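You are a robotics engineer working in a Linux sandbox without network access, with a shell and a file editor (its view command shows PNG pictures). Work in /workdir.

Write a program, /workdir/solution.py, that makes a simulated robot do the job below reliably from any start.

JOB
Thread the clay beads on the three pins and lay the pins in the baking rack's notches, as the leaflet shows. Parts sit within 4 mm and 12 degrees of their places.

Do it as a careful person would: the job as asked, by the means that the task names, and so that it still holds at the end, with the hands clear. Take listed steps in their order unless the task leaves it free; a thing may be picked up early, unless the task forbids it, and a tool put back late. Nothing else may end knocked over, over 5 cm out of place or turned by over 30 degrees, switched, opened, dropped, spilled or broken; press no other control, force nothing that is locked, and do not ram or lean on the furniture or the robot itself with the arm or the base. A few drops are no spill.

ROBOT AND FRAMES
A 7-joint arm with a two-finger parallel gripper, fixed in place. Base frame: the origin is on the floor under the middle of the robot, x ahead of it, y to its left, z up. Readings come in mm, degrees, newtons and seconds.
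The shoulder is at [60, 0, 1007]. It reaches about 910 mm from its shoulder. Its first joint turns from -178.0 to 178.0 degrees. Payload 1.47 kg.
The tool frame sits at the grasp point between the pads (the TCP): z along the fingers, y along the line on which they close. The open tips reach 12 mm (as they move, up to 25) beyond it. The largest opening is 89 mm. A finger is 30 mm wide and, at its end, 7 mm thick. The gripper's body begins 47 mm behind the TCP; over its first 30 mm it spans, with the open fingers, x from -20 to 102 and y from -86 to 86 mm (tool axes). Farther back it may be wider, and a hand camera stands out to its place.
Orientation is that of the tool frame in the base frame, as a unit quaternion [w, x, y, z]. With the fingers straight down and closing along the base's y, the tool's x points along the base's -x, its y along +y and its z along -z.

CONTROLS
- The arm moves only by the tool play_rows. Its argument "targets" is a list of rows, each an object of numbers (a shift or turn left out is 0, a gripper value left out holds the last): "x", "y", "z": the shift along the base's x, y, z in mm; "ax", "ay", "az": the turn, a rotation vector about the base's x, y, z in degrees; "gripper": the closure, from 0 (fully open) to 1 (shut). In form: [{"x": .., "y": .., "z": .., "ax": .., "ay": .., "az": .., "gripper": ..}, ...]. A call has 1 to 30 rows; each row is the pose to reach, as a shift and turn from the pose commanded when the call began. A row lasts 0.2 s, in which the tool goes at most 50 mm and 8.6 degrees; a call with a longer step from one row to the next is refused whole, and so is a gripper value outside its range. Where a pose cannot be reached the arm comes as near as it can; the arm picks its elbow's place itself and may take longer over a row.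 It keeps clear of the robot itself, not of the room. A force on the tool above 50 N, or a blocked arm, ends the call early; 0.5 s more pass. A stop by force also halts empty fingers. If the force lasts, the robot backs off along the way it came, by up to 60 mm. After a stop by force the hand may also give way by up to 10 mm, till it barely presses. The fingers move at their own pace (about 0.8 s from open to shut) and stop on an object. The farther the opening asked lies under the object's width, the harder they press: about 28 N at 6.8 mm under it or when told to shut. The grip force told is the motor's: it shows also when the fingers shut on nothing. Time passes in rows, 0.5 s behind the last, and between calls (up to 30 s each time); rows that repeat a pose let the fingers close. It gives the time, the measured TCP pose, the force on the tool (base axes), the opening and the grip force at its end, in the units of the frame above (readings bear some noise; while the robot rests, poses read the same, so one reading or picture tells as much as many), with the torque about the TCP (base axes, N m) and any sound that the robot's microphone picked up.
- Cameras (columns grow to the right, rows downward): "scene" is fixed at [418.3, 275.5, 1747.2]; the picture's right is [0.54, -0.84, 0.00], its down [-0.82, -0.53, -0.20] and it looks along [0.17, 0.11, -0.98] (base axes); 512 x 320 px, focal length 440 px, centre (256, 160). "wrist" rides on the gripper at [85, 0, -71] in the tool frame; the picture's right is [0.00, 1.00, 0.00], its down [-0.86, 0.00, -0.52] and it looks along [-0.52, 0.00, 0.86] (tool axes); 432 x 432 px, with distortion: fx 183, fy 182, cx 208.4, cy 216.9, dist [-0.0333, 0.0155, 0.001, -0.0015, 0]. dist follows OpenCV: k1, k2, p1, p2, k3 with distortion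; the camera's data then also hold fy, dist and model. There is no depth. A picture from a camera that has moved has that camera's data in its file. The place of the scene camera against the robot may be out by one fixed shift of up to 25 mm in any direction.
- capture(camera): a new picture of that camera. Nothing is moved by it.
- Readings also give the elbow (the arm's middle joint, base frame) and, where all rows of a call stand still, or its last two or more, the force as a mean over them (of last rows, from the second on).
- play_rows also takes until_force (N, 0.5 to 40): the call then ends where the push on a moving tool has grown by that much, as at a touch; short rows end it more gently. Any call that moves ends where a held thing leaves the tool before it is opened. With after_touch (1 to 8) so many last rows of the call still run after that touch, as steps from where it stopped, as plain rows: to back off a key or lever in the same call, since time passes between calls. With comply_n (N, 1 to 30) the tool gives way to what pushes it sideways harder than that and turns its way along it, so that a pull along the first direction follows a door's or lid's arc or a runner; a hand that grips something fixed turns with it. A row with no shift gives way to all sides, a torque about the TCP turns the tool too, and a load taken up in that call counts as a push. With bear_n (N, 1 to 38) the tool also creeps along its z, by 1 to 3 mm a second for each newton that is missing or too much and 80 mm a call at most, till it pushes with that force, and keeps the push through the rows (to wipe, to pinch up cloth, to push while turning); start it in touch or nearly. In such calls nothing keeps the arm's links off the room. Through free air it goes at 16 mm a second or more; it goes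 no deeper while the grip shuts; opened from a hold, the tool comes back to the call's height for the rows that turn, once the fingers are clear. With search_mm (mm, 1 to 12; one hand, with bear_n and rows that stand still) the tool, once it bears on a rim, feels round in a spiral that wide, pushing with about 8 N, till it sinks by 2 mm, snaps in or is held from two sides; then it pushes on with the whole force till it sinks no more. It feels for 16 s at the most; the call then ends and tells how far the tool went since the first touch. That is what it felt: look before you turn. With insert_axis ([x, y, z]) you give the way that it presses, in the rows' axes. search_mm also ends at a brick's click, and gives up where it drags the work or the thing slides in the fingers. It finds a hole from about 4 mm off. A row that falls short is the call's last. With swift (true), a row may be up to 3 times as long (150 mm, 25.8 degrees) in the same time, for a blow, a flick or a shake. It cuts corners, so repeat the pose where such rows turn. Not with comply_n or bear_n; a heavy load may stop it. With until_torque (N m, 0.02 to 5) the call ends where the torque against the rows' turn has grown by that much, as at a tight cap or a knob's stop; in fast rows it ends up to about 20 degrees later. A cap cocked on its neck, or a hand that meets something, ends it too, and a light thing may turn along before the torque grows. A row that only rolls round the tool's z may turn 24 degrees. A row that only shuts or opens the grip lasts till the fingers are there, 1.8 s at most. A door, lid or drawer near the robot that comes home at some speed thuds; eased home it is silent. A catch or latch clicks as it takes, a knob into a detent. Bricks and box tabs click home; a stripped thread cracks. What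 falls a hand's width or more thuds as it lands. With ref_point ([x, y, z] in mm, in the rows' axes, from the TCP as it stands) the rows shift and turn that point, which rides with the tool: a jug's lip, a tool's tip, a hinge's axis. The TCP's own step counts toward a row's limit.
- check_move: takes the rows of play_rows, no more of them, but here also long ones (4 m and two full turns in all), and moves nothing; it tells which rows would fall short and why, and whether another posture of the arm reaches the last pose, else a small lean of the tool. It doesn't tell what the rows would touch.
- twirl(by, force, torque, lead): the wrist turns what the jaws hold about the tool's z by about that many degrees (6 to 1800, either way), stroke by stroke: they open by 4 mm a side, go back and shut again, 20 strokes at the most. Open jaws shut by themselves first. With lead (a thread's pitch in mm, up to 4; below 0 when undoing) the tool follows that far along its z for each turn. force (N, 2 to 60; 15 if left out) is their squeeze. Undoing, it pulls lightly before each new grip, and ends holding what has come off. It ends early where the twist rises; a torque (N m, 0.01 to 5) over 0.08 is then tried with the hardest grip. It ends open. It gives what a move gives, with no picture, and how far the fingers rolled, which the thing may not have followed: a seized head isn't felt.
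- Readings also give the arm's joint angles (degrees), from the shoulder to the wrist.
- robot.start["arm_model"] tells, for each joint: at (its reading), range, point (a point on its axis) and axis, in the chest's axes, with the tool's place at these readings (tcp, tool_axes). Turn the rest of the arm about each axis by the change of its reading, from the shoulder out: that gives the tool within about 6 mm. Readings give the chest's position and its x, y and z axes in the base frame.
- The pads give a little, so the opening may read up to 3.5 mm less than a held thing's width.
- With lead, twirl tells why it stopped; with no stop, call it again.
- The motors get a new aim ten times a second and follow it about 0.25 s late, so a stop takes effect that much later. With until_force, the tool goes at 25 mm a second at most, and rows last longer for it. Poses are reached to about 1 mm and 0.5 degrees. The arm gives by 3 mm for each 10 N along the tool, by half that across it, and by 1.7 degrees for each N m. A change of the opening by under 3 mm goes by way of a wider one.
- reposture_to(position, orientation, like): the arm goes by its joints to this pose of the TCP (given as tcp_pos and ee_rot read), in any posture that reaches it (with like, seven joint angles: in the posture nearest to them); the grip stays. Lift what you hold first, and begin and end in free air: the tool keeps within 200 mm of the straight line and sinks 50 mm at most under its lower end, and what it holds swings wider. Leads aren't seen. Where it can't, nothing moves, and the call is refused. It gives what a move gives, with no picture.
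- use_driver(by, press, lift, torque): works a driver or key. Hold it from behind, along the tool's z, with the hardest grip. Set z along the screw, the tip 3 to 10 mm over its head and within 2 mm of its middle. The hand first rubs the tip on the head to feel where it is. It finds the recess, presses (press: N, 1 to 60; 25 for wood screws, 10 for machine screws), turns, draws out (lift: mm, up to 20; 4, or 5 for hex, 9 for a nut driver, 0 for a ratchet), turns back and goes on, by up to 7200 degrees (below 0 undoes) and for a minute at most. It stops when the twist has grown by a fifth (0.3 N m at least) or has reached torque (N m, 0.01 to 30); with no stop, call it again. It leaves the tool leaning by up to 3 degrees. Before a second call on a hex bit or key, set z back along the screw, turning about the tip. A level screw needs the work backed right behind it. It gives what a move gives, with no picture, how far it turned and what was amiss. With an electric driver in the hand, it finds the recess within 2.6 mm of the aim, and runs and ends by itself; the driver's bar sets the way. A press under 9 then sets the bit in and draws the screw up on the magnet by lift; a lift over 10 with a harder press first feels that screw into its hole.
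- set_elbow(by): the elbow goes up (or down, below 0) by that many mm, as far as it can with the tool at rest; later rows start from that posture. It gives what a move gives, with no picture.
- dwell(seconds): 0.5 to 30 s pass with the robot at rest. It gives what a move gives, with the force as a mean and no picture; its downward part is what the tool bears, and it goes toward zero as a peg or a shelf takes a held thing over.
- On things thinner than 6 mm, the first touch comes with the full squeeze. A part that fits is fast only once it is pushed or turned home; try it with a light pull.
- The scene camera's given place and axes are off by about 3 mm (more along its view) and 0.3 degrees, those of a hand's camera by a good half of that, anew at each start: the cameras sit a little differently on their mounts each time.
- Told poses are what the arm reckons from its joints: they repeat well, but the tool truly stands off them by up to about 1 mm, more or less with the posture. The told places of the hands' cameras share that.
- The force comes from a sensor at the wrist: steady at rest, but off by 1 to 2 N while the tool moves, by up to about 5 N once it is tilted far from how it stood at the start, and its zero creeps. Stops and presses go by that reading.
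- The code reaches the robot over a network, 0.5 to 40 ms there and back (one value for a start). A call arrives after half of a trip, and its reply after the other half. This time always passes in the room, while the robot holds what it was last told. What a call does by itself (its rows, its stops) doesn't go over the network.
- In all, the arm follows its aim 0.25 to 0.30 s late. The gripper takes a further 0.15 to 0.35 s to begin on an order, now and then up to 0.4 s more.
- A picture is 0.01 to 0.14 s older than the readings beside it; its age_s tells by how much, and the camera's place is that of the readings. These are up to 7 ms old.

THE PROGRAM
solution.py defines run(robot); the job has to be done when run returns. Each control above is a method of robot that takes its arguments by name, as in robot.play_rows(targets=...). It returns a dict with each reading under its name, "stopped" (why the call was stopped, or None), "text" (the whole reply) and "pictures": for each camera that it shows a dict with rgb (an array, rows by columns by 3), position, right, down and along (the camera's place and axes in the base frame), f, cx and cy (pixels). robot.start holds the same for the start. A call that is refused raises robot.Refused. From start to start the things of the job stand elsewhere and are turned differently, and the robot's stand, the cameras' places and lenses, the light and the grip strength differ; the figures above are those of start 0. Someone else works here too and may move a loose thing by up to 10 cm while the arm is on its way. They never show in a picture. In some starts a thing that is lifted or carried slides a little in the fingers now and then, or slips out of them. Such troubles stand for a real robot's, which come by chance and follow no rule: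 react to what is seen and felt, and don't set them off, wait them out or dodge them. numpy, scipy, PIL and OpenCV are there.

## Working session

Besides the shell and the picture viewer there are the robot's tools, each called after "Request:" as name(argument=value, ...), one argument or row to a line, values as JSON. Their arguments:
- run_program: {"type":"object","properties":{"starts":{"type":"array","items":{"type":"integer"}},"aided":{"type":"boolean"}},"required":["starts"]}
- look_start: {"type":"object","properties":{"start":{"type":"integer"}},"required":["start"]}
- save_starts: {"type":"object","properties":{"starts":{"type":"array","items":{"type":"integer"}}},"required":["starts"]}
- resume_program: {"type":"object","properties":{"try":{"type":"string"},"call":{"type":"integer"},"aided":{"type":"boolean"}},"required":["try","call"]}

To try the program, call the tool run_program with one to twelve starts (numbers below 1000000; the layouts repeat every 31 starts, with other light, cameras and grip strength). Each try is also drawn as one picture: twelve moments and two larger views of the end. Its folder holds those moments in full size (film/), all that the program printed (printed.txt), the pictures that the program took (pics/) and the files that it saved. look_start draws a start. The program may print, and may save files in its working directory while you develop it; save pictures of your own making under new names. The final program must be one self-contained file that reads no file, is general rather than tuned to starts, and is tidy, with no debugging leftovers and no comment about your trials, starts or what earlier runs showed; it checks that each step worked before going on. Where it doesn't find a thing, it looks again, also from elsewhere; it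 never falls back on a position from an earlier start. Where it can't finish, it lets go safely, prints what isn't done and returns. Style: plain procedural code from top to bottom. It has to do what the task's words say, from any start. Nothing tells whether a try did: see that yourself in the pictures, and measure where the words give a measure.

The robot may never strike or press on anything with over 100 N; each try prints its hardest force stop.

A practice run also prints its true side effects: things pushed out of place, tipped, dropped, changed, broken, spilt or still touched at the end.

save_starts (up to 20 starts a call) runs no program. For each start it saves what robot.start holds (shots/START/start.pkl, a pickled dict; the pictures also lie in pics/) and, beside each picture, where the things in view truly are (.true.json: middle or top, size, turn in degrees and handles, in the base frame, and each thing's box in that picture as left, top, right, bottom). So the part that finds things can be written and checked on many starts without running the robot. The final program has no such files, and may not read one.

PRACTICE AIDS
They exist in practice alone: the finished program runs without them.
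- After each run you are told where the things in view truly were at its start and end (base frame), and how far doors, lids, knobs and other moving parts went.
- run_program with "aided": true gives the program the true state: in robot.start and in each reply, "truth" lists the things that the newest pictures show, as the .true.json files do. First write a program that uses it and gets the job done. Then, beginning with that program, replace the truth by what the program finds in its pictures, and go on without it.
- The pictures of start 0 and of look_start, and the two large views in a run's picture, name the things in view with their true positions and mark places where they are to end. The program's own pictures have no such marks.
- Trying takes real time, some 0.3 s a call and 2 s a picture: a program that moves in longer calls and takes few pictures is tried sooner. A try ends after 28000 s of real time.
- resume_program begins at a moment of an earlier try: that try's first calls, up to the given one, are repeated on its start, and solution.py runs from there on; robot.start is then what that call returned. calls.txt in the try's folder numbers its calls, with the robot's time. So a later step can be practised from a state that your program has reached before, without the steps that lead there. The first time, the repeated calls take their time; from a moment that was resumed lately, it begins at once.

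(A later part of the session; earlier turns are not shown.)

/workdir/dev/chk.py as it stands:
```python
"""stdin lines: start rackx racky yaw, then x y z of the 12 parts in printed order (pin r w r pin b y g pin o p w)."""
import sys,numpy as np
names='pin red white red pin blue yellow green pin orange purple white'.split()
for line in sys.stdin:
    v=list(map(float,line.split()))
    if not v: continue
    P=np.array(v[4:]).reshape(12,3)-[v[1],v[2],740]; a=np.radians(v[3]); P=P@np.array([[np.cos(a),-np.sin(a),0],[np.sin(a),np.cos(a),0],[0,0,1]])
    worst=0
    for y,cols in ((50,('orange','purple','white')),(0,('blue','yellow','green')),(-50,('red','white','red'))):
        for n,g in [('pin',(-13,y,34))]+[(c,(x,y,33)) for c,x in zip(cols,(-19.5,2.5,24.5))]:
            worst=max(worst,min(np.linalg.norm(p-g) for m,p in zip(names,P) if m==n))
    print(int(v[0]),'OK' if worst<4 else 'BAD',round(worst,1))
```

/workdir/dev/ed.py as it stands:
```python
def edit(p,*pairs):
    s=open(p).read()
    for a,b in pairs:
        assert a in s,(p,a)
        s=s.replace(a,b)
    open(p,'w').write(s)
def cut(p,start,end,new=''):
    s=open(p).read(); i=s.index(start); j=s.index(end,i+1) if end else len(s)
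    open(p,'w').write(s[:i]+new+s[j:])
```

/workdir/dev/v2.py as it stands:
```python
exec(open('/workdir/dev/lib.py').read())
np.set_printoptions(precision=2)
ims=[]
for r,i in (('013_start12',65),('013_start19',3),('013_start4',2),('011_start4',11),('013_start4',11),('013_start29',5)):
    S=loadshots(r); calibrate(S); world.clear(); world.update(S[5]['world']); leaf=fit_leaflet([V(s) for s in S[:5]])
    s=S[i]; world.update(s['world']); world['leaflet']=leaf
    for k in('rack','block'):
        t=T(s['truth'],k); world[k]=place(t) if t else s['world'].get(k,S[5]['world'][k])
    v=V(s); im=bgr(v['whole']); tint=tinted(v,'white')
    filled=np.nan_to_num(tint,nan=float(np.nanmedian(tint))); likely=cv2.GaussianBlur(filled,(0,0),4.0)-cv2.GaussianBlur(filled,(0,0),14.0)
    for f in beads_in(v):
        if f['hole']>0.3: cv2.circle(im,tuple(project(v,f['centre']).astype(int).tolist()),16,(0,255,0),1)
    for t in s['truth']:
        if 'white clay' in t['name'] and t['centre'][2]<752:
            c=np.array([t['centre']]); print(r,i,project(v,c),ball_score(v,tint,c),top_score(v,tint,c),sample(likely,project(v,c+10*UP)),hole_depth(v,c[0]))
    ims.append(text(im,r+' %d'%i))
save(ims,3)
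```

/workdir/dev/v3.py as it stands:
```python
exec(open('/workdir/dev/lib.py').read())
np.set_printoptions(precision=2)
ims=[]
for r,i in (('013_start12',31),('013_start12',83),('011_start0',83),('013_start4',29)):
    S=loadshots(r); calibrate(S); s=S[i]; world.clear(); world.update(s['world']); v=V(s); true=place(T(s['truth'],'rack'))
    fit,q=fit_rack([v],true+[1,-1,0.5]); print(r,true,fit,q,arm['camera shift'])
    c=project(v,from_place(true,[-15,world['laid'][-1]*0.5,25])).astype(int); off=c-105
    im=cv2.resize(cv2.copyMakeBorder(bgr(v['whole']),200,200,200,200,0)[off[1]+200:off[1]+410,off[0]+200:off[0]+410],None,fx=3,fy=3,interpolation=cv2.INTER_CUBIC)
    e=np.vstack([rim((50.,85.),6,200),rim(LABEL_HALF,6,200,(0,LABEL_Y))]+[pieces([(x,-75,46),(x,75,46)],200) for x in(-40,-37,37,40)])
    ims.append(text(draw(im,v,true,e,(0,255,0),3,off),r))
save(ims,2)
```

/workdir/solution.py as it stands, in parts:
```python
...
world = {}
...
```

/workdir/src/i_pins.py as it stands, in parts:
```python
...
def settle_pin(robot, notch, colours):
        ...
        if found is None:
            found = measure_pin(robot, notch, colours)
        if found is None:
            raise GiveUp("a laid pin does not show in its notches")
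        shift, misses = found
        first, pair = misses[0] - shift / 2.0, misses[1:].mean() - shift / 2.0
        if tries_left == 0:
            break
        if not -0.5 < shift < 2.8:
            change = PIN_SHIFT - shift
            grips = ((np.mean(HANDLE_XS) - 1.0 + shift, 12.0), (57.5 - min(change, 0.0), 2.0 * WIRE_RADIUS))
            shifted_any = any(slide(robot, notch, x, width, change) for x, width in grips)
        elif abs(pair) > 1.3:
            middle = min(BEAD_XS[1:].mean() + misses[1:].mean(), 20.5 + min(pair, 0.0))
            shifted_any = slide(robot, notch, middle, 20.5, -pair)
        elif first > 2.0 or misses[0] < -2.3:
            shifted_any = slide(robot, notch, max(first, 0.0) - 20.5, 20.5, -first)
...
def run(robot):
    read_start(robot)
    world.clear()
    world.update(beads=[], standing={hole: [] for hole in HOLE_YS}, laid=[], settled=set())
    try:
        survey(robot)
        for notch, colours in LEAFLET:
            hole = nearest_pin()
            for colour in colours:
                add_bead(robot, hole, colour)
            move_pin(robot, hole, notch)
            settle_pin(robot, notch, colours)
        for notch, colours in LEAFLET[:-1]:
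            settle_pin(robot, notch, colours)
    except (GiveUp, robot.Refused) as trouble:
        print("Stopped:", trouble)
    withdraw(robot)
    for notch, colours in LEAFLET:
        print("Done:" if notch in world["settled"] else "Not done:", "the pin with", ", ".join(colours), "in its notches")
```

Request:
run_program(
  starts=[205,206,207,208,209,210,211,212,213,214,215,216],
)

```text
start 205: the program ran to its end; ended at 552 s after 407 calls; force stops 0; side effects: none; picture: runs/038_start205/film.png
truly, at the start (base frame, mm): steel baking rack middle [501.0, -54.0, 763.0], turned 92.0 degrees; baking pin middle [512.0, 70.0, 818.0], turned -100.0 degrees; red clay bead middle [658.0, -333.0, 750.0], turned -96.0 degrees; white clay bead middle [492.0, -256.0, 750.0], turned -169.0 degrees; red clay bead middle [611.0, -146.0, 750.0], turned 140.0 degrees; baking pin middle [561.0, 61.0, 818.0], turned -100.0 degrees; blue clay bead middle [652.0, -260.0, 750.0], turned 145.0 degrees; yellow clay bead middle [662.0, -118.0, 750.0], turned 88.0 degrees; green clay bead middle [581.0, -222.0, 750.0], turned 160.0 degrees; baking pin middle [610.0, 52.0, 818.0], turned -100.0 degrees; orange clay bead middle [495.0, -168.0, 750.0], turned 99.0 degrees; purple clay bead middle [597.0, -325.0, 750.0], turned -156.0 degrees; white clay bead middle [446.0, -176.0, 750.0], turned 36.0 degrees; dark green clay log middle [541.0, 308.0, 760.0], turned -110.0 degrees; small red clay log middle [513.0, 408.0, 760.0], turned -35.0 degrees; medium red clay log middle [625.0, 257.0, 760.0], turned 40.0 degrees
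truly, at the end (base frame, mm): steel baking rack middle [501.0, -54.0, 763.0], turned 92.0 degrees; baking pin middle [451.0, -67.0, 774.0], turned 2.0 degrees; red clay bead middle [550.0, -28.0, 773.0], turned 2.0 degrees; white clay bead middle [450.0, -32.0, 773.0], turned 2.0 degrees; red clay bead middle [551.0, -72.0, 773.0], turned -178.0 degrees; baking pin middle [501.0, -65.0, 774.0], turned 2.0 degrees; blue clay bead middle [501.0, -74.0, 773.0], turned -178.0 degrees; yellow clay bead middle [501.0, -50.0, 773.0], turned -178.0 degrees; green clay bead middle [500.0, -30.0, 773.0], turned -178.0 degrees; baking pin middle [551.0, -63.0, 774.0], turned 2.0 degrees; orange clay bead middle [452.0, -76.0, 773.0], turned -178.0 degrees; purple clay bead middle [451.0, -52.0, 773.0], turned 2.0 degrees; white clay bead middle [551.0, -48.0, 773.0], turned 2.0 degrees; drilled pin block middle [561.0, 62.0, 754.0], turned -100.0 degrees; bead leaflet middle [811.0, -26.0, 873.0], turned -90.0 degrees
Done: the pin with orange, purple, white in its notches
Done: the pin with blue, yellow, green in its notches
Done: the pin with red, white, red in its notches

start 206: the program ran to its end; ended at 625 s after 491 calls; force stops 0; side effects: none; picture: runs/038_start206/film.png
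truly, at the start (base frame, mm): steel baking rack middle [662.0, 6.0, 763.0], turned -70.0 degrees; baking pin middle [554.0, 147.0, 818.0], turned -81.0 degrees; red clay bead middle [691.0, 266.0, 750.0], turned 102.0 degrees; white clay bead middle [721.0, -157.0, 750.0], turned -85.0 degrees; red clay bead middle [599.0, -231.0, 750.0], turned -60.0 degrees; baking pin middle [604.0, 155.0, 818.0], turned -81.0 degrees; blue clay bead middle [671.0, -198.0, 750.0], turned -71.0 degrees; yellow clay bead middle [425.0, -34.0, 750.0], turned 148.0 degrees; green clay bead middle [557.0, -114.0, 750.0], turned 57.0 degrees; baking pin middle [653.0, 163.0, 818.0], turned -81.0 degrees; orange clay bead middle [665.0, -277.0, 750.0], turned -101.0 degrees; purple clay bead middle [562.0, -168.0, 750.0], turned -173.0 degrees; white clay bead middle [464.0, 143.0, 750.0], turned -36.0 degrees; drilled pin block middle [604.0, 155.0, 754.0], turned -81.0 degrees; medium red clay log middle [625.0, 358.0, 760.0], turned 40.0 degrees; dark green clay log middle [541.0, 409.0, 760.0], turned -110.0 degrees
truly, at the end (base frame, mm): steel baking rack middle [661.0, 8.0, 763.0], turned -70.0 degrees; baking pin middle [704.0, 36.0, 774.0], turned -159.0 degrees; red clay bead middle [607.0, 11.0, 773.0], turned 20.0 degrees; white clay bead middle [716.0, 4.0, 773.0], turned -160.0 degrees; red clay bead middle [622.0, -31.0, 773.0], turned -160.0 degrees; baking pin middle [657.0, 19.0, 774.0], turned -160.0 degrees; blue clay bead middle [654.0, 27.0, 773.0], turned -160.0 degrees; yellow clay bead middle [662.0, 5.0, 773.0], turned 20.0 degrees; green clay bead middle [670.0, -14.0, 773.0], turned 20.0 degrees; baking pin middle [610.0, 2.0, 774.0], turned -160.0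 degrees; orange clay bead middle [701.0, 45.0, 773.0], turned -159.0 degrees; purple clay bead middle [709.0, 23.0, 773.0], turned 21.0 degrees; white clay bead middle [615.0, -12.0, 773.0], turned -160.0 degrees; drilled pin block middle [604.0, 155.0, 754.0], turned -81.0 degrees; bead leaflet middle [876.0, 15.0, 873.0], turned -90.0 degrees
Done: the pin with orange, purple, white in its notches
Done: the pin with blue, yellow, green in its notches
Done: the pin with red, white, red in its notches

start 207: the program ran to its end; ended at 566 s after 407 calls; force stops 0; side effects: none; picture: runs/038_start207/film.png
truly, at the start (base frame, mm): steel baking rack middle [694.0, -27.0, 763.0], turned -83.0 degrees; baking pin middle [555.0, 132.0, 818.0], turned -80.0 degrees; red clay bead middle [648.0, -223.0, 750.0], turned 100.0 degrees; white clay bead middle [697.0, -200.0, 750.0], turned 64.0 degrees; red clay bead middle [560.0, -138.0, 750.0], turned 160.0 degrees; baking pin middle [604.0, 141.0, 818.0], turned -80.0 degrees; blue clay bead middle [540.0, -276.0, 750.0], turned 144.0 degrees; yellow clay bead middle [706.0, -139.0, 750.0], turned -4.0 degrees; green clay bead middle [537.0, -177.0, 750.0], turned 12.0 degrees; baking pin middle [653.0, 149.0, 818.0], turned -80.0 degrees; orange clay bead middle [673.0, -307.0, 750.0], turned -113.0 degrees; purple clay bead middle [514.0, -130.0, 750.0], turned 104.0 degrees; white clay bead middle [528.0, -2.0, 750.0], turned 105.0 degrees; drilled pin block middle [604.0, 141.0, 754.0], turned -80.0 degrees
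truly, at the end (base frame, mm): steel baking rack middle [694.0, -27.0, 763.0], turned -83.0 degrees; baking pin middle [742.0, -9.0, 774.0], turned -173.0 degrees; red clay bead middle [647.0, -57.0, 773.0], turned 7.0 degrees; white clay bead middle [747.0, -45.0, 773.0], turned 7.0 degrees; red clay bead middle [642.0, -12.0, 773.0], turned 7.0 degrees; baking pin middle [693.0, -15.0, 774.0], turned -173.0 degrees; blue clay bead middle [692.0, -6.0, 773.0], turned 7.0 degrees; yellow clay bead middle [695.0, -31.0, 773.0], turned -173.0 degrees; green clay bead middle [697.0, -51.0, 773.0], turned 7.0 degrees; baking pin middle [643.0, -21.0, 774.0], turned -173.0 degrees; orange clay bead middle [742.0, 0.0, 773.0], turned -173.0 degrees; purple clay bead middle [744.0, -25.0, 773.0], turned 7.0 degrees; white clay bead middle [645.0, -37.0, 773.0], turned 7.0 degrees; drilled pin block middle [604.0, 141.0, 754.0], turned -80.0 degrees; bead leaflet middle [915.0, -62.0, 873.0], turned -91.0 degrees
Done: the pin with orange, purple, white in its notches
Done: the pin with blue, yellow, green in its notches
Done: the pin with red, white, red in its notches

start 208: the program ran to its end; ended at 579 s after 417 calls; force stops 0; side effects: none; picture: runs/038_start208/film.png
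truly, at the start (base frame, mm): steel baking rack middle [599.0, -37.0, 763.0], turned 90.0 degrees; baking pin middle [572.0, 65.0, 818.0], turned -90.0 degrees; red clay bead middle [444.0, -96.0, 750.0], turned 115.0 degrees; white clay bead middle [622.0, -381.0, 750.0], turned 70.0 degrees; red clay bead middle [545.0, 126.0, 750.0], turned -131.0 degrees; baking pin middle [622.0, 65.0, 818.0], turned -90.0 degrees; blue clay bead middle [730.0, -342.0, 750.0], turned 133.0 degrees; yellow clay bead middle [634.0, -226.0, 750.0], turned -11.0 degrees; green clay bead middle [631.0, -331.0, 750.0], turned -146.0 degrees; baking pin middle [672.0, 65.0, 818.0], turned -90.0 degrees; orange clay bead middle [540.0, -215.0, 750.0], turned -145.0 degrees; purple clay bead middle [673.0, -224.0, 750.0], turned -91.0 degrees; white clay bead middle [638.0, -268.0, 750.0], turned 117.0 degrees
truly, at the end (base frame, mm): steel baking rack middle [599.0, -37.0, 763.0], turned 90.0 degrees; baking pin middle [549.0, -48.0, 774.0], turned 0.0 degrees; red clay bead middle [650.0, -14.0, 773.0], turned 180.0 degrees; white clay bead middle [649.0, -34.0, 773.0], turned 180.0 degrees; red clay bead middle [649.0, -57.0, 773.0], turned 0.0 degrees; baking pin middle [599.0, -49.0, 774.0], turned 0.0 degrees; blue clay bead middle [599.0, -58.0, 773.0], turned 180.0 degrees; yellow clay bead middle [599.0, -36.0, 773.0], turned 0.0 degrees; green clay bead middle [599.0, -11.0, 773.0], turned 0.0 degrees; baking pin middle [649.0, -48.0, 774.0], turned 0.0 degrees; orange clay bead middle [549.0, -57.0, 773.0], turned 180.0 degrees; purple clay bead middle [549.0, -33.0, 773.0], turned -180.0 degrees; white clay bead middle [549.0, -13.0, 773.0], turned -180.0 degrees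; drilled pin block middle [622.0, 65.0, 754.0], turned -90.0 degrees; bead leaflet middle [864.0, -35.0, 873.0], turned -90.0 degrees
Done: the pin with orange, purple, white in its notches
Done: the pin with blue, yellow, green in its notches
Done: the pin with red, white, red in its notches

start 209: the program ran to its end; ended at 601 s after 435 calls; force stops 0; side effects: none; picture: runs/038_start209/film.png
truly, at the start (base frame, mm): steel baking rack middle [432.0, -266.0, 763.0], turned -22.0 degrees; baking pin middle [596.0, 60.0, 818.0], turned -103.0 degrees; red clay bead middle [613.0, -106.0, 750.0], turned 81.0 degrees; white clay bead middle [739.0, -290.0, 750.0], turned -110.0 degrees; red clay bead middle [772.0, -384.0, 750.0], turned 19.0 degrees; baking pin middle [645.0, 49.0, 818.0], turned -103.0 degrees; blue clay bead middle [605.0, -307.0, 750.0], turned -30.0 degrees; yellow clay bead middle [692.0, -60.0, 750.0], turned 174.0 degrees; green clay bead middle [562.0, -32.0, 750.0], turned 77.0 degrees; baking pin middle [694.0, 37.0, 818.0], turned -103.0 degrees; orange clay bead middle [691.0, -191.0, 750.0], turned -178.0 degrees; purple clay bead middle [580.0, -224.0, 750.0], turned 102.0 degrees; white clay bead middle [651.0, -261.0, 750.0], turned 134.0 degrees; drilled pin block middle [645.0, 49.0, 754.0], turned -103.0 degrees; medium red clay log middle [625.0, 208.0, 760.0], turned 40.0 degrees; dark green clay log middle [541.0, 259.0, 760.0], turned -110.0 degrees
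truly, at the end (base frame, mm): steel baking rack middle [430.0, -266.0, 763.0], turned -22.0 degrees; baking pin middle [439.0, -216.0, 774.0], turned -112.0 degrees; red clay bead middle [393.0, -305.0, 773.0], turned 68.0 degrees; white clay bead middle [414.0, -314.0, 773.0], turned -111.0 degrees; red clay bead middle [433.0, -321.0, 773.0], turned -112.0 degrees; baking pin middle [420.0, -262.0, 774.0], turned -112.0 degrees; blue clay bead middle [412.0, -258.0, 773.0], turned -112.0 degrees; yellow clay bead middle [432.0, -267.0, 773.0], turned 68.0 degrees; green clay bead middle [453.0, -275.0, 773.0], turned 68.0 degrees; baking pin middle [401.0, -308.0, 774.0], turned -112.0 degrees; orange clay bead middle [431.0, -213.0, 773.0], turned 68.0 degrees; purple clay bead middle [452.0, -222.0, 773.0], turned 68.0 degrees; white clay bead middle [471.0, -229.0, 773.0], turned 68.0 degrees; drilled pin block middle [645.0, 49.0, 754.0], turned -103.0 degrees; bead leaflet middle [874.0, -137.0, 873.0], turned -89.0 degrees
Done: the pin with orange, purple, white in its notches
Done: the pin with blue, yellow, green in its notches
Done: the pin with red, white, red in its notches

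start 210: the program ran to its end; ended at 607 s after 438 calls; force stops 0; side effects: none; picture: runs/038_start210/film.png
truly, at the start (base frame, mm): steel baking rack middle [647.0, -211.0, 763.0], turned 85.0 degrees; baking pin middle [515.0, 17.0, 818.0], turned -108.0 degrees; red clay bead middle [386.0, -209.0, 750.0], turned 138.0 degrees; white clay bead middle [582.0, -349.0, 750.0], turned 155.0 degrees; red clay bead middle [457.0, -402.0, 750.0], turned 152.0 degrees; baking pin middle [562.0, 2.0, 818.0], turned -108.0 degrees; blue clay bead middle [364.0, -425.0, 750.0], turned -43.0 degrees; yellow clay bead middle [537.0, -415.0, 750.0], turned -169.0 degrees; green clay bead middle [521.0, -213.0, 750.0], turned 123.0 degrees; baking pin middle [610.0, -13.0, 818.0], turned -108.0 degrees; orange clay bead middle [489.0, -269.0, 750.0], turned 26.0 degrees; purple clay bead middle [438.0, -120.0, 750.0], turned 174.0 degrees; white clay bead middle [600.0, -399.0, 750.0], turned 172.0 degrees; drilled pin block middle [562.0, 2.0, 754.0], turned -108.0 degrees; dark green clay log middle [541.0, 209.0, 760.0], turned -110.0 degrees; medium red clay log middle [625.0, 158.0, 760.0], turned 40.0 degrees
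truly, at the end (base frame, mm): steel baking rack middle [647.0, -212.0, 763.0], turned 85.0 degrees; baking pin middle [596.0, -218.0, 774.0], turned -6.0 degrees; red clay bead middle [699.0, -193.0, 773.0], turned 175.0 degrees; white clay bead middle [599.0, -183.0, 773.0], turned -6.0 degrees; red clay bead middle [694.0, -236.0, 773.0], turned 175.0 degrees; baking pin middle [645.0, -223.0, 774.0], turned -5.0 degrees; blue clay bead middle [644.0, -232.0, 773.0], turned -5.0 degrees; yellow clay bead middle [646.0, -208.0, 773.0], turned -5.0 degrees; green clay bead middle [648.0, -188.0, 773.0], turned 175.0 degrees; baking pin middle [695.0, -227.0, 774.0], turned -5.0 degrees; orange clay bead middle [595.0, -227.0, 773.0], turned 174.0 degrees; purple clay bead middle [598.0, -203.0, 773.0], turned 174.0 degrees; white clay bead middle [697.0, -213.0, 773.0], turned 175.0 degrees; drilled pin block middle [562.0, 2.0, 754.0], turned -108.0 degrees; bead leaflet middle [875.0, -154.0, 873.0], turned -87.0 degrees; medium red clay log middle [625.0, 158.0, 760.0], turned 40.0 degrees
Done: the pin with orange, purple, white in its notches
Done: the pin with blue, yellow, green in its notches
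Done: the pin with red, white, red in its notches

start 211: the program ran to its end; ended at 559 s after 433 calls; force stops 0; side effects: none; picture: runs/038_start211/film.png
truly, at the start (base frame, mm): steel baking rack middle [624.0, -226.0, 763.0], turned -84.0 degrees; baking pin middle [477.0, -84.0, 818.0], turned -67.0 degrees; red clay bead middle [641.0, -47.0, 750.0], turned 42.0 degrees; white clay bead middle [474.0, -237.0, 750.0], turned 59.0 degrees; red clay bead middle [737.0, -8.0, 750.0], turned 68.0 degrees; baking pin middle [523.0, -65.0, 818.0], turned -67.0 degrees; blue clay bead middle [662.0, -480.0, 750.0], turned -154.0 degrees; yellow clay bead middle [577.0, -359.0, 750.0], turned 155.0 degrees; green clay bead middle [623.0, -319.0, 750.0], turned -174.0 degrees; baking pin middle [569.0, -45.0, 818.0], turned -67.0 degrees; orange clay bead middle [489.0, -367.0, 750.0], turned -147.0 degrees; purple clay bead middle [418.0, -407.0, 750.0], turned -105.0 degrees; white clay bead middle [654.0, -93.0, 750.0], turned 46.0 degrees; dark green clay log middle [541.0, 209.0, 760.0], turned -110.0 degrees; small red clay log middle [512.0, 308.0, 760.0], turned -35.0 degrees; drilled pin block middle [523.0, -65.0, 754.0], turned -67.0 degrees
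truly, at the end (base frame, mm): steel baking rack middle [624.0, -226.0, 763.0], turned -84.0 degrees; baking pin middle [672.0, -209.0, 774.0], turned -174.0 degrees; red clay bead middle [576.0, -254.0, 773.0], turned 6.0 degrees; white clay bead middle [574.0, -234.0, 773.0], turned 6.0 degrees; red clay bead middle [572.0, -212.0, 773.0], turned 6.0 degrees; baking pin middle [622.0, -216.0, 774.0], turned -174.0 degrees; blue clay bead middle [621.0, -207.0, 773.0], turned -174.0 degrees; yellow clay bead middle [624.0, -230.0, 773.0], turned 6.0 degrees; green clay bead middle [626.0, -250.0, 773.0], turned 6.0 degrees; baking pin middle [573.0, -220.0, 774.0], turned -174.0 degrees; orange clay bead middle [671.0, -200.0, 773.0], turned -174.0 degrees; purple clay bead middle [673.0, -224.0, 773.0], turned -174.0 degrees; white clay bead middle [676.0, -244.0, 773.0], turned -174.0 degrees; drilled pin block middle [523.0, -65.0, 754.0], turned -67.0 degrees; bead leaflet middle [880.0, -202.0, 873.0], turned -91.0 degrees; medium red clay log middle [625.0, 158.0, 760.0], turned 40.0 degrees
Done: the pin with orange, purple, white in its notches
Done: the pin with blue, yellow, green in its notches
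Done: the pin with red, white, red in its notches

start 212: the program ran to its end; ended at 605 s after 463 calls; force stops 0; side effects: none; picture: runs/038_start212/film.png
truly, at the start (base frame, mm): steel baking rack middle [658.0, -200.0, 763.0], turned -84.0 degrees; baking pin middle [485.0, -17.0, 818.0], turned -98.0 degrees; red clay bead middle [723.0, -1.0, 750.0], turned -67.0 degrees; white clay bead middle [682.0, -401.0, 750.0], turned -82.0 degrees; red clay bead middle [535.0, -437.0, 750.0], turned 81.0 degrees; baking pin middle [535.0, -24.0, 818.0], turned -98.0 degrees; blue clay bead middle [643.0, -93.0, 750.0], turned -26.0 degrees; yellow clay bead middle [509.0, -150.0, 750.0], turned 162.0 degrees; green clay bead middle [700.0, -291.0, 750.0], turned 134.0 degrees; baking pin middle [584.0, -31.0, 818.0], turned -98.0 degrees; orange clay bead middle [676.0, -457.0, 750.0], turned -9.0 degrees; purple clay bead middle [608.0, -352.0, 750.0], turned -97.0 degrees; white clay bead middle [423.0, -278.0, 750.0], turned 10.0 degrees; drilled pin block middle [535.0, -24.0, 754.0], turned -98.0 degrees
truly, at the end (base frame, mm): steel baking rack middle [682.0, -181.0, 763.0], turned -85.0 degrees; baking pin middle [731.0, -165.0, 774.0], turned -176.0 degrees; red clay bead middle [634.0, -209.0, 773.0], turned -175.0 degrees; white clay bead middle [733.0, -201.0, 773.0], turned -175.0 degrees; red clay bead middle [630.0, -164.0, 773.0], turned 5.0 degrees; baking pin middle [681.0, -170.0, 774.0], turned -175.0 degrees; blue clay bead middle [680.0, -161.0, 773.0], turned 5.0 degrees; yellow clay bead middle [682.0, -185.0, 773.0], turned 5.0 degrees; green clay bead middle [684.0, -205.0, 773.0], turned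 5.0 degrees; baking pin middle [631.0, -173.0, 774.0], turned -175.0 degrees; orange clay bead middle [730.0, -157.0, 773.0], turned -175.0 degrees; purple clay bead middle [732.0, -181.0, 773.0], turned -176.0 degrees; white clay bead middle [632.0, -189.0, 773.0], turned -175.0 degrees; drilled pin block middle [535.0, -24.0, 754.0], turned -98.0 degrees; medium red clay log middle [625.0, 158.0, 760.0], turned 40.0 degrees
Done: the pin with orange, purple, white in its notches
Done: the pin with blue, yellow, green in its notches
Done: the pin with red, white, red in its notches

start 213: the program ran to its end; ended at 586 s after 428 calls; force stops 0; side effects: none; picture: runs/038_start213/film.png
truly, at the start (base frame, mm): steel baking rack middle [562.0, 20.0, 763.0], turned 77.0 degrees; baking pin middle [567.0, 142.0, 818.0], turned -78.0 degrees; red clay bead middle [571.0, -118.0, 750.0], turned -11.0 degrees; white clay bead middle [670.0, -94.0, 750.0], turned 36.0 degrees; red clay bead middle [599.0, -182.0, 750.0], turned -175.0 degrees; baking pin middle [616.0, 153.0, 818.0], turned -78.0 degrees; blue clay bead middle [655.0, -207.0, 750.0], turned -58.0 degrees; yellow clay bead middle [449.0, 153.0, 750.0], turned 134.0 degrees; green clay bead middle [710.0, 38.0, 750.0], turned -42.0 degrees; baking pin middle [664.0, 163.0, 818.0], turned -78.0 degrees; orange clay bead middle [714.0, -202.0, 750.0], turned 25.0 degrees; purple clay bead middle [514.0, -180.0, 750.0], turned 171.0 degrees; white clay bead middle [538.0, -297.0, 750.0], turned 8.0 degrees; dark green clay log middle [541.0, 409.0, 760.0], turned -110.0 degrees; medium red clay log middle [625.0, 358.0, 760.0], turned 40.0 degrees; drilled pin block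 middle [616.0, 153.0, 754.0], turned -78.0 degrees
truly, at the end (base frame, mm): steel baking rack middle [562.0, 18.0, 763.0], turned 77.0 degrees; baking pin middle [511.0, 19.0, 774.0], turned -13.0 degrees; red clay bead middle [605.0, -13.0, 773.0], turned -13.0 degrees; white clay bead middle [611.0, 11.0, 773.0], turned -13.0 degrees; red clay bead middle [616.0, 30.0, 773.0], turned 167.0 degrees; baking pin middle [559.0, 7.0, 774.0], turned -13.0 degrees; blue clay bead middle [557.0, -1.0, 773.0], turned -13.0 degrees; yellow clay bead middle [562.0, 21.0, 773.0], turned 166.0 degrees; green clay bead middle [567.0, 41.0, 773.0], turned -14.0 degrees; baking pin middle [607.0, -4.0, 774.0], turned -13.0 degrees; orange clay bead middle [509.0, 10.0, 773.0], turned -13.0 degrees; purple clay bead middle [514.0, 33.0, 773.0], turned 167.0 degrees; white clay bead middle [519.0, 53.0, 773.0], turned -13.0 degrees; drilled pin block middle [616.0, 153.0, 754.0], turned -78.0 degrees; bead leaflet middle [868.0, 14.0, 873.0], turned -89.0 degrees
Done: the pin with orange, purple, white in its notches
Done: the pin with blue, yellow, green in its notches
Done: the pin with red, white, red in its notches

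start 214: the program ran to its end; ended at 548 s after 405 calls; force stops 0; side effects: none; picture: runs/038_start214/film.png
truly, at the start (base frame, mm): steel baking rack middle [605.0, -20.0, 763.0], turned -119.0 degrees; baking pin middle [619.0, 167.0, 818.0], turned -96.0 degrees; red clay bead middle [815.0, -292.0, 750.0], turned -123.0 degrees; white clay bead middle [548.0, -275.0, 750.0], turned -75.0 degrees; red clay bead middle [565.0, -175.0, 750.0], turned 176.0 degrees; baking pin middle [669.0, 162.0, 818.0], turned -96.0 degrees; blue clay bead middle [745.0, 10.0, 750.0], turned -26.0 degrees; yellow clay bead middle [547.0, 175.0, 750.0], turned -123.0 degrees; green clay bead middle [734.0, -224.0, 750.0], turned 97.0 degrees; baking pin middle [719.0, 156.0, 818.0], turned -96.0 degrees; orange clay bead middle [577.0, -322.0, 750.0], turned 139.0 degrees; purple clay bead middle [649.0, -320.0, 750.0], turned -129.0 degrees; white clay bead middle [700.0, -171.0, 750.0], turned -179.0 degrees; dark green clay log middle [591.0, 359.0, 760.0], turned -110.0 degrees; small red clay log middle [562.0, 458.0, 760.0], turned -35.0 degrees; cream clay log middle [563.0, 531.0, 760.0], turned -120.0 degrees
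truly, at the end (base frame, mm): steel baking rack middle [605.0, -20.0, 763.0], turned -119.0 degrees; baking pin middle [654.0, -35.0, 774.0], turned 151.0 degrees; red clay bead middle [572.0, 22.0, 773.0], turned 151.0 degrees; white clay bead middle [560.0, 1.0, 773.0], turned 151.0 degrees; red clay bead middle [551.0, -17.0, 773.0], turned -29.0 degrees; baking pin middle [611.0, -9.0, 774.0], turned 151.0 degrees; blue clay bead middle [616.0, -2.0, 773.0], turned 151.0 degrees; yellow clay bead middle [604.0, -23.0, 773.0], turned 151.0 degrees; green clay bead middle [594.0, -41.0, 773.0], turned -29.0 degrees; baking pin middle [568.0, 14.0, 774.0], turned 151.0 degrees; orange clay bead middle [658.0, -27.0, 773.0], turned -28.0 degrees; purple clay bead middle [647.0, -48.0, 773.0], turned 151.0 degrees; white clay bead middle [638.0, -65.0, 773.0], turned -29.0 degrees; drilled pin block middle [669.0, 161.0, 754.0], turned -95.0 degrees
Done: the pin with orange, purple, white in its notches
Done: the pin with blue, yellow, green in its notches
Done: the pin with red, white, red in its notches

start 215: the program ran to its end; ended at 569 s after 418 calls; force stops 0; side effects: none; picture: runs/038_start215/film.png
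truly, at the start (base frame, mm): steel baking rack middle [672.0, -235.0, 763.0], turned -90.0 degrees; baking pin middle [553.0, -26.0, 818.0], turned -129.0 degrees; red clay bead middle [679.0, -554.0, 750.0], turned -53.0 degrees; white clay bead middle [543.0, -207.0, 750.0], turned 40.0 degrees; red clay bead middle [737.0, -123.0, 750.0], turned 20.0 degrees; baking pin middle [591.0, -57.0, 818.0], turned -129.0 degrees; blue clay bead middle [548.0, -355.0, 750.0], turned -100.0 degrees; yellow clay bead middle [741.0, -1.0, 750.0], turned 28.0 degrees; green clay bead middle [701.0, -385.0, 750.0], turned -39.0 degrees; baking pin middle [630.0, -89.0, 818.0], turned -129.0 degrees; orange clay bead middle [689.0, -332.0, 750.0], turned -63.0 degrees; purple clay bead middle [485.0, -470.0, 750.0], turned -40.0 degrees; white clay bead middle [537.0, -282.0, 750.0], turned -75.0 degrees; drilled pin block middle [591.0, -57.0, 754.0], turned -129.0 degrees; dark green clay log middle [591.0, 159.0, 760.0], turned -110.0 degrees; medium red clay log middle [675.0, 108.0, 760.0], turned 40.0 degrees
truly, at the end (base frame, mm): steel baking rack middle [672.0, -234.0, 763.0], turned -90.0 degrees; baking pin middle [722.0, -222.0, 774.0], turned -180.0 degrees; red clay bead middle [622.0, -257.0, 773.0], turned -180.0 degrees; white clay bead middle [622.0, -237.0, 773.0], turned 0.0 degrees; red clay bead middle [622.0, -213.0, 773.0], turned 0.0 degrees; baking pin middle [672.0, -221.0, 774.0], turned 180.0 degrees; blue clay bead middle [672.0, -215.0, 773.0], turned 180.0 degrees; yellow clay bead middle [672.0, -238.0, 773.0], turned 180.0 degrees; green clay bead middle [672.0, -258.0, 773.0], turned -180.0 degrees; baking pin middle [622.0, -222.0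, 774.0], turned -180.0 degrees; orange clay bead middle [722.0, -213.0, 773.0], turned -180.0 degrees; purple clay bead middle [722.0, -237.0, 773.0], turned -180.0 degrees; white clay bead middle [722.0, -257.0, 773.0], turned -180.0 degrees; drilled pin block middle [591.0, -57.0, 754.0], turned -129.0 degrees; medium red clay log middle [675.0, 108.0, 760.0], turned 40.0 degrees
Done: the pin with orange, purple, white in its notches
Done: the pin with blue, yellow, green in its notches
Done: the pin with red, white, red in its notches

start 216: the program ran to its end; ended at 574 s after 443 calls; force stops 0; side effects: none; picture: runs/038_start216/film.png
truly, at the start (base frame, mm): steel baking rack middle [601.0, -201.0, 763.0], turned -83.0 degrees; baking pin middle [582.0, -10.0, 818.0], turned -63.0 degrees; red clay bead middle [609.0, -373.0, 750.0], turned -43.0 degrees; white clay bead middle [720.0, -347.0, 750.0], turned -48.0 degrees; red clay bead middle [445.0, -176.0, 750.0], turned -119.0 degrees; baking pin middle [626.0, 12.0, 818.0], turned -63.0 degrees; blue clay bead middle [608.0, -413.0, 750.0], turned 2.0 degrees; yellow clay bead middle [612.0, -472.0, 750.0], turned 134.0 degrees; green clay bead middle [727.0, -118.0, 750.0], turned -161.0 degrees; baking pin middle [671.0, 35.0, 818.0], turned -63.0 degrees; orange clay bead middle [537.0, -472.0, 750.0], turned -141.0 degrees; purple clay bead middle [431.0, -129.0, 750.0], turned -130.0 degrees; white clay bead middle [721.0, -265.0, 750.0], turned 0.0 degrees; drilled pin block middle [626.0, 12.0, 754.0], turned -63.0 degrees; medium red clay log middle [625.0, 158.0, 760.0], turned 40.0 degrees; dark green clay log middle [541.0, 209.0, 760.0], turned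 -110.0 degrees
truly, at the end (base frame, mm): steel baking rack middle [600.0, -199.0, 763.0], turned -83.0 degrees; baking pin middle [648.0, -180.0, 774.0], turned -173.0 degrees; red clay bead middle [548.0, -184.0, 773.0], turned -173.0 degrees; white clay bead middle [552.0, -209.0, 773.0], turned -173.0 degrees; red clay bead middle [554.0, -228.0, 773.0], turned -173.0 degrees; baking pin middle [599.0, -188.0, 774.0], turned -173.0 degrees; blue clay bead middle [598.0, -179.0, 773.0], turned 7.0 degrees; yellow clay bead middle [601.0, -203.0, 773.0], turned 6.0 degrees; green clay bead middle [603.0, -223.0, 773.0], turned 6.0 degrees; baking pin middle [549.0, -193.0, 774.0], turned -173.0 degrees; orange clay bead middle [648.0, -173.0, 773.0], turned -173.0 degrees; purple clay bead middle [650.0, -196.0, 773.0], turned -173.0 degrees; white clay bead middle [653.0, -216.0, 773.0], turned -173.0 degrees; drilled pin block middle [626.0, 12.0, 754.0], turned -63.0 degrees; bead leaflet middle [877.0, -207.0, 873.0], turned -88.0 degrees; medium red clay log middle [625.0, 158.0, 760.0], turned 40.0 degrees
Done: the pin with orange, purple, white in its notches
Done: the pin with blue, yellow, green in its notches
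Done: the pin with red, white, red in its notches
```

```bash
cd /workdir && python3 dev/chk.py <<'E'
205 501 -54 92 451 -67 774 550 -28 773 450 -32 773 551 -72 773 501 -65 774 501 -74 773 501 -50 773 500 -30 773 551 -63 774 452 -76 773 451 -52 773 551 -48 773
206 661 8 -70 704 36 774 607 11 773 716 4 773 622 -31 773 657 19 774 654 27 773 662 5 773 670 -14 773 610 2 774 701 45 773 709 23 773 615 -12 773
207 694 -27 -83 742 -9 774 647 -57 773 747 -45 773 642 -12 773 693 -15 774 692 -6 773 695 -31 773 697 -51 773 643 -21 774 742 0 773 744 -25 773 645 -37 773
208 599 -37 90 549 -48 774 650 -14 773 649 -34 773 649 -57 773 599 -49 774 599 -58 773 599 -36 773 599 -11 773 649 -48 774 549 -57 773 549 -33 773 549 -13 773
209 430 -266 -22 439 -216 774 393 -305 773 414 -314 773 433 -321 773 420 -262 774 412 -258 773 432 -267 773 453 -275 773 401 -308 774 431 -213 773 452 -222 773 471 -229 773
210 647 -212 85 596 -218 774 699 -193 773 599 -183 773 694 -236 773 645 -223 774 644 -232 773 646 -208 773 648 -188 773 695 -227 774 595 -227 773 598 -203 773 697 -213 773
211 624 -226 -84 672 -209 774 576 -254 773 574 -234 773 572 -212 773 622 -216 774 621 -207 773 624 -230 773 626 -250 773 573 -220 774 671 -200 773 673 -224 773 676 -244 773
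212 682 -181 -85 731 -165 774 634 -209 773 733 -201 773 630 -164 773 681 -170 774 680 -161 773 682 -185 773 684 -205 773 631 -173 774 730 -157 773 732 -181 773 632 -189 773
213 562 18 77 511 19 774 605 -13 773 611 11 773 616 30 773 559 7 774 557 -1 773 562 21 773 567 41 773 607 -4 774 509 10 773 514 33 773 519 53 773
214 605 -20 -119 654 -35 774 572 22 773 560 1 773 551 -17 773 611 -9 774 616 -2 773 604 -23 773 594 -41 773 568 14 774 658 -27 773 647 -48 773 638 -65 773
215 672 -234 -90 722 -222 774 622 -257 773 622 -237 773 622 -213 773 672 -221 774 672 -215 773 672 -238 773 672 -258 773 622 -222 774 722 -213 773 722 -237 773 722 -257 773
216 600 -199 -83 648 -180 774 548 -184 773 552 -209 773 554 -228 773 599 -188 774 598 -179 773 601 -203 773 603 -223 773 549 -193 774 648 -173 773 650 -196 773 653 -216 773
E
```

```text
205 OK 2.3
206 OK 2.0
207 OK 1.7
208 OK 2.0
209 OK 2.6
210 OK 2.6
211 OK 3.0
212 OK 2.0
213 OK 2.5
214 OK 2.4
215 OK 1.5
216 OK 2.0
```

View /workdir/runs/038_start205/film.png

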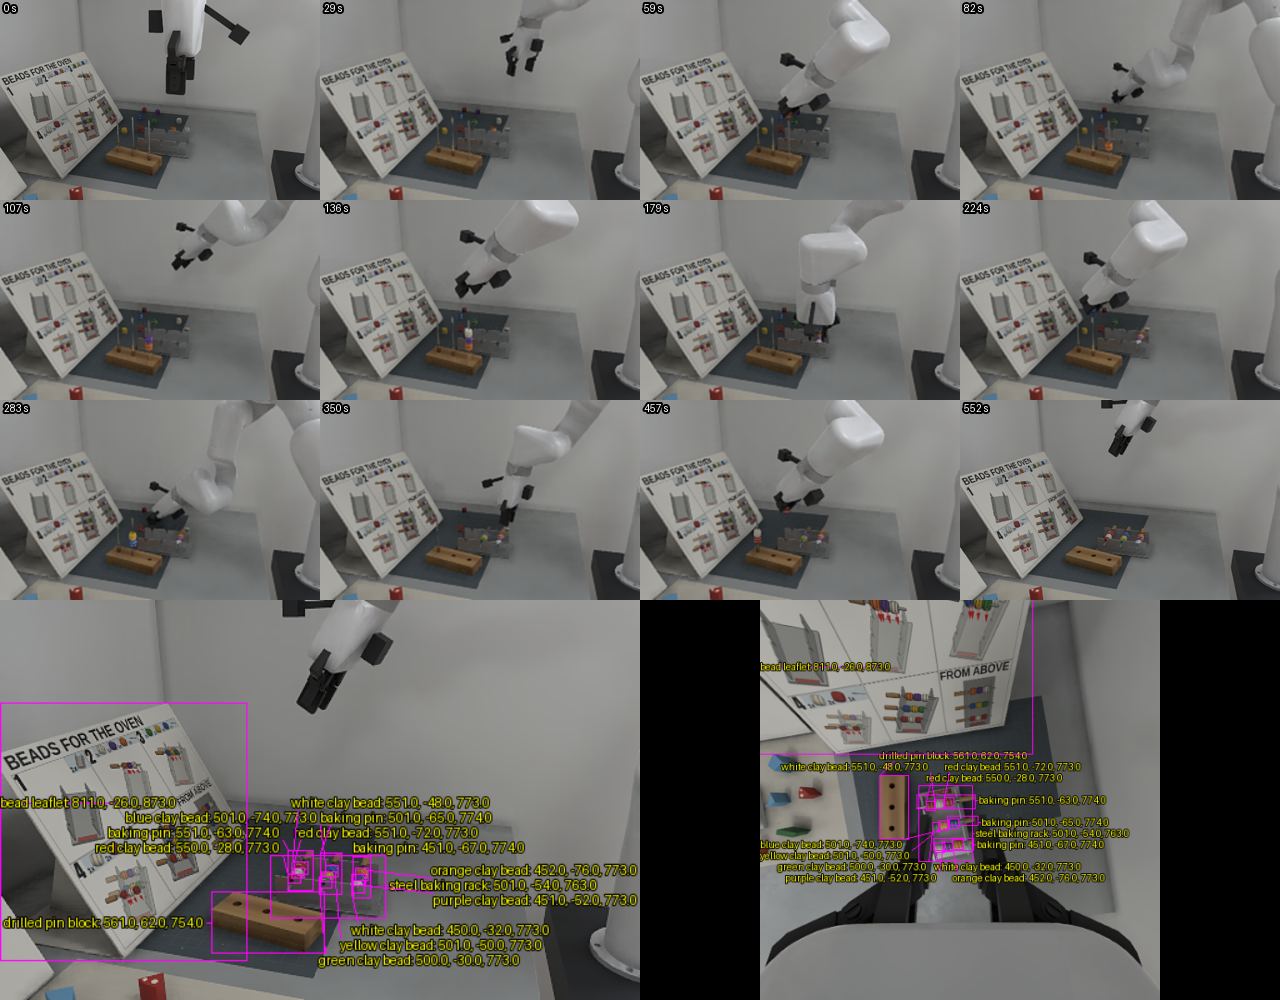

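```bash
cd /workdir && cat > /tmp/t.py <<'E'
import glob,re,numpy as np
np.set_printoptions(suppress=True,precision=2,linewidth=200)
fin=[];allm=[];first=[]
for f in sorted(glob.glob('runs/036*/log.txt')+glob.glob('runs/028*/log.txt')):
    last={}
    for l in open(f):
        if ' laid ' in l and 'true' in l:
            w=l.split(); a=[eval(x) for x in re.findall(r'\[[^\]]*\]',l)]
            if len(a[2])!=1 or len(a[3])!=3: continue
            est=np.mean([x[:3] for x in a[:2] if x[3]>4],axis=0)
            row=np.r_[float(w[3]),est-[-19.5,2.5,24.5],a[2],np.array(a[3])-[-19.5,2.5,24.5]]
            if w[2] not in last: first.append(row)
            last[w[2]]=row; allm.append(row)
    fin+=last.values()
fin=np.array(fin);allm=np.array(allm);first=np.array(first)
print(len(fin),'final true mean',fin[:,4:].mean(0),'sd',fin[:,4:].std(0),'min',fin[:,4:].min(0),'max',fin[:,4:].max(0))
e=allm[:,:4]-allm[:,4:]; print('meas err mean',e.mean(0),'sd',e.std(0),'min',e.min(0),'max',e.max(0))
print('as laid pin shift true',np.sort(first[:,4])); print('final measured shift',np.sort(fin[:,0]))
E
python3 /tmp/t.py; grep -E " laid |SLIDE" runs/036_start46/log.txt | cut -c1-150
```

```text
48 final true mean [ 1.35 -0.98  1.2  -0.65] sd [0.81 0.84 0.64 0.75] min [-0.5 -2.5 -0.6 -2.3] max [3.  1.7 2.5 2.2]
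meas err mean [-0.08 -0.18 -0.12  0.02] sd [0.5  0.46 0.46 0.47] min [-1.2 -1.4 -1.4 -1.2] max [1.34 0.9  1.05 1.05]
as laid pin shift true [-1.8 -0.7 -0.7 -0.5 -0.4 -0.2 -0.1 -0.1 -0.1 -0.1  0.   0.  -0.  -0.  -0.   0.1  0.4  0.5  0.6  0.6  0.7  0.7  0.7  0.7  0.8  0.9  1.   1.   1.   1.   1.   1.   1.   1.   1.   1.   1.   1.1  1.3
  1.4  1.4  1.5  1.6  2.   2.   2.1  2.4  2.5]
final measured shift [-0.07  0.27  0.4   0.45  0.54  0.56  0.58  0.58  0.63  0.65  0.69  0.72  0.79  0.84  0.84  0.85  0.92  0.94  0.95  0.97  0.98  1.05  1.14  1.16  1.2   1.21  1.32  1.34  1.37  1.5   1.54  1.56  1.56
  1.58  1.61  1.62  1.67  1.68  1.88  2.06  2.13  2.16  2.21  2.23  2.3   2.31  2.51  2.77]
177 laid 50.00 2.13 0.91 [-19.8, 0.5, 21.0, 7.4] [-20.2, -0.0, 20.0, 7.8] true [2.4] [-19.6, 0.4, 20.4]
180 SLIDE 10.37 20.50 4.20
196 laid 50.00 3.15 0.88 [-18.6, 4.4, 24.9, 7.0] [-19.4, 3.6, 23.7, 7.5] true [2.4] [-19.6, 3.4, 23.5]
199 SLIDE -61.35 12.00 -2.15
214 laid 50.00 1.70 0.92 [-20.0, 3.1, 23.5, 7.3] [-20.9, 2.1, 22.3, 7.6] true [1.4] [-20.6, 2.4, 22.5]
218 SLIDE 12.74 20.50 1.61
233 laid 50.00 1.38 0.92 [-20.4, 4.5, 25.0, 7.2] [-20.9, 3.9, 24.0, 7.8] true [1.4] [-20.6, 4.4, 24.5]
386 laid 0.00 2.38 0.90 [-19.5, 0.7, 21.1, 8.3] [-20.1, -0.1, 20.0, 7.9] true [2.0] [-20.0, 0.0, 20.0]
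390 SLIDE 10.42 20.50 4.27
406 laid 0.00 2.09 0.90 [-19.6, 4.5, 25.0, 8.4] [-20.1, 3.9, 24.0, 8.1] true [2.0] [-20.0, 4.0, 24.0]
555 laid -50.00 2.74 0.92 [-19.0, 1.3, 21.4, 6.8] [-19.8, 0.3, 20.4, 7.3] true [2.5] [-19.5, 0.6, 20.6]
559 SLIDE 10.85 20.50 4.02
575 laid -50.00 4.00 0.88 [-17.8, 5.3, 25.5, 6.8] [-18.5, 4.2, 24.3, 7.6] true [3.6] [-18.4, 4.6, 24.6]
578 SLIDE -60.50 12.00 -3.00
595 laid -50.00 0.96 0.93 [-20.7, 2.3, 22.5, 6.7] [-21.5, 1.1, 21.4, 7.8] true [0.6] [-21.4, 1.6, 21.6]
599 SLIDE 11.83 20.50 2.15
615 laid -50.00 3.51 0.89 [-18.1, 5.0, 25.4, 6.9] [-18.9, 4.1, 24.2, 7.8] true [3.6] [-18.4, 4.7, 24.6]
618 SLIDE -60.99 12.00 -2.51
634 laid -50.00 1.68 0.90 [-19.9, 3.3, 23.5, 6.5] [-20.9, 2.0, 22.1, 7.9] true [1.6] [-20.4, 2.6, 22.6]
638 SLIDE 12.75 20.50 1.59
653 laid -50.00 1.62 0.91 [-20.0, 4.9, 25.2, 7.0] [-20.6, 4.0, 24.1, 7.8] true [1.6] [-20.4, 4.6, 24.6]
660 laid 50.00 1.37 0.93 [-20.3, 4.6, 25.1, 6.8] [-20.9, 3.9, 24.1, 7.8] true [1.4] [-20.6, 4.4, 24.5]
666 laid 0.00 2.16 0.93 [-19.4, 4.6, 25.1, 8.3] [-20.1, 3.9, 24.0, 8.1] true [2.0] [-20.0, 4.0, 24.0]
```

```bash
cd /workdir && python3 - <<'E'
import sys; sys.path.insert(0,'dev')
from ed import *
edit('src/i_pins.py',('if not -0.5 < shift < 2.8:','if not -0.5 < shift < 2.6:'),
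('''        print("Done:" if notch in world["settled"] else "Not done:", "the pin with", ", ".join(colours), "in its notches")
''','''        state = "Done" if notch in world["settled"] else "Not done"
        print(f"{state}: the pin with {', '.join(colours)} in its notches")
'''))
E
python3 dev/final.py; cp solution.py keep/v3.py
```

```text
unused top: []
UNDEFINED in laid_beads {'offsets'}
lines 1552 long: []
```

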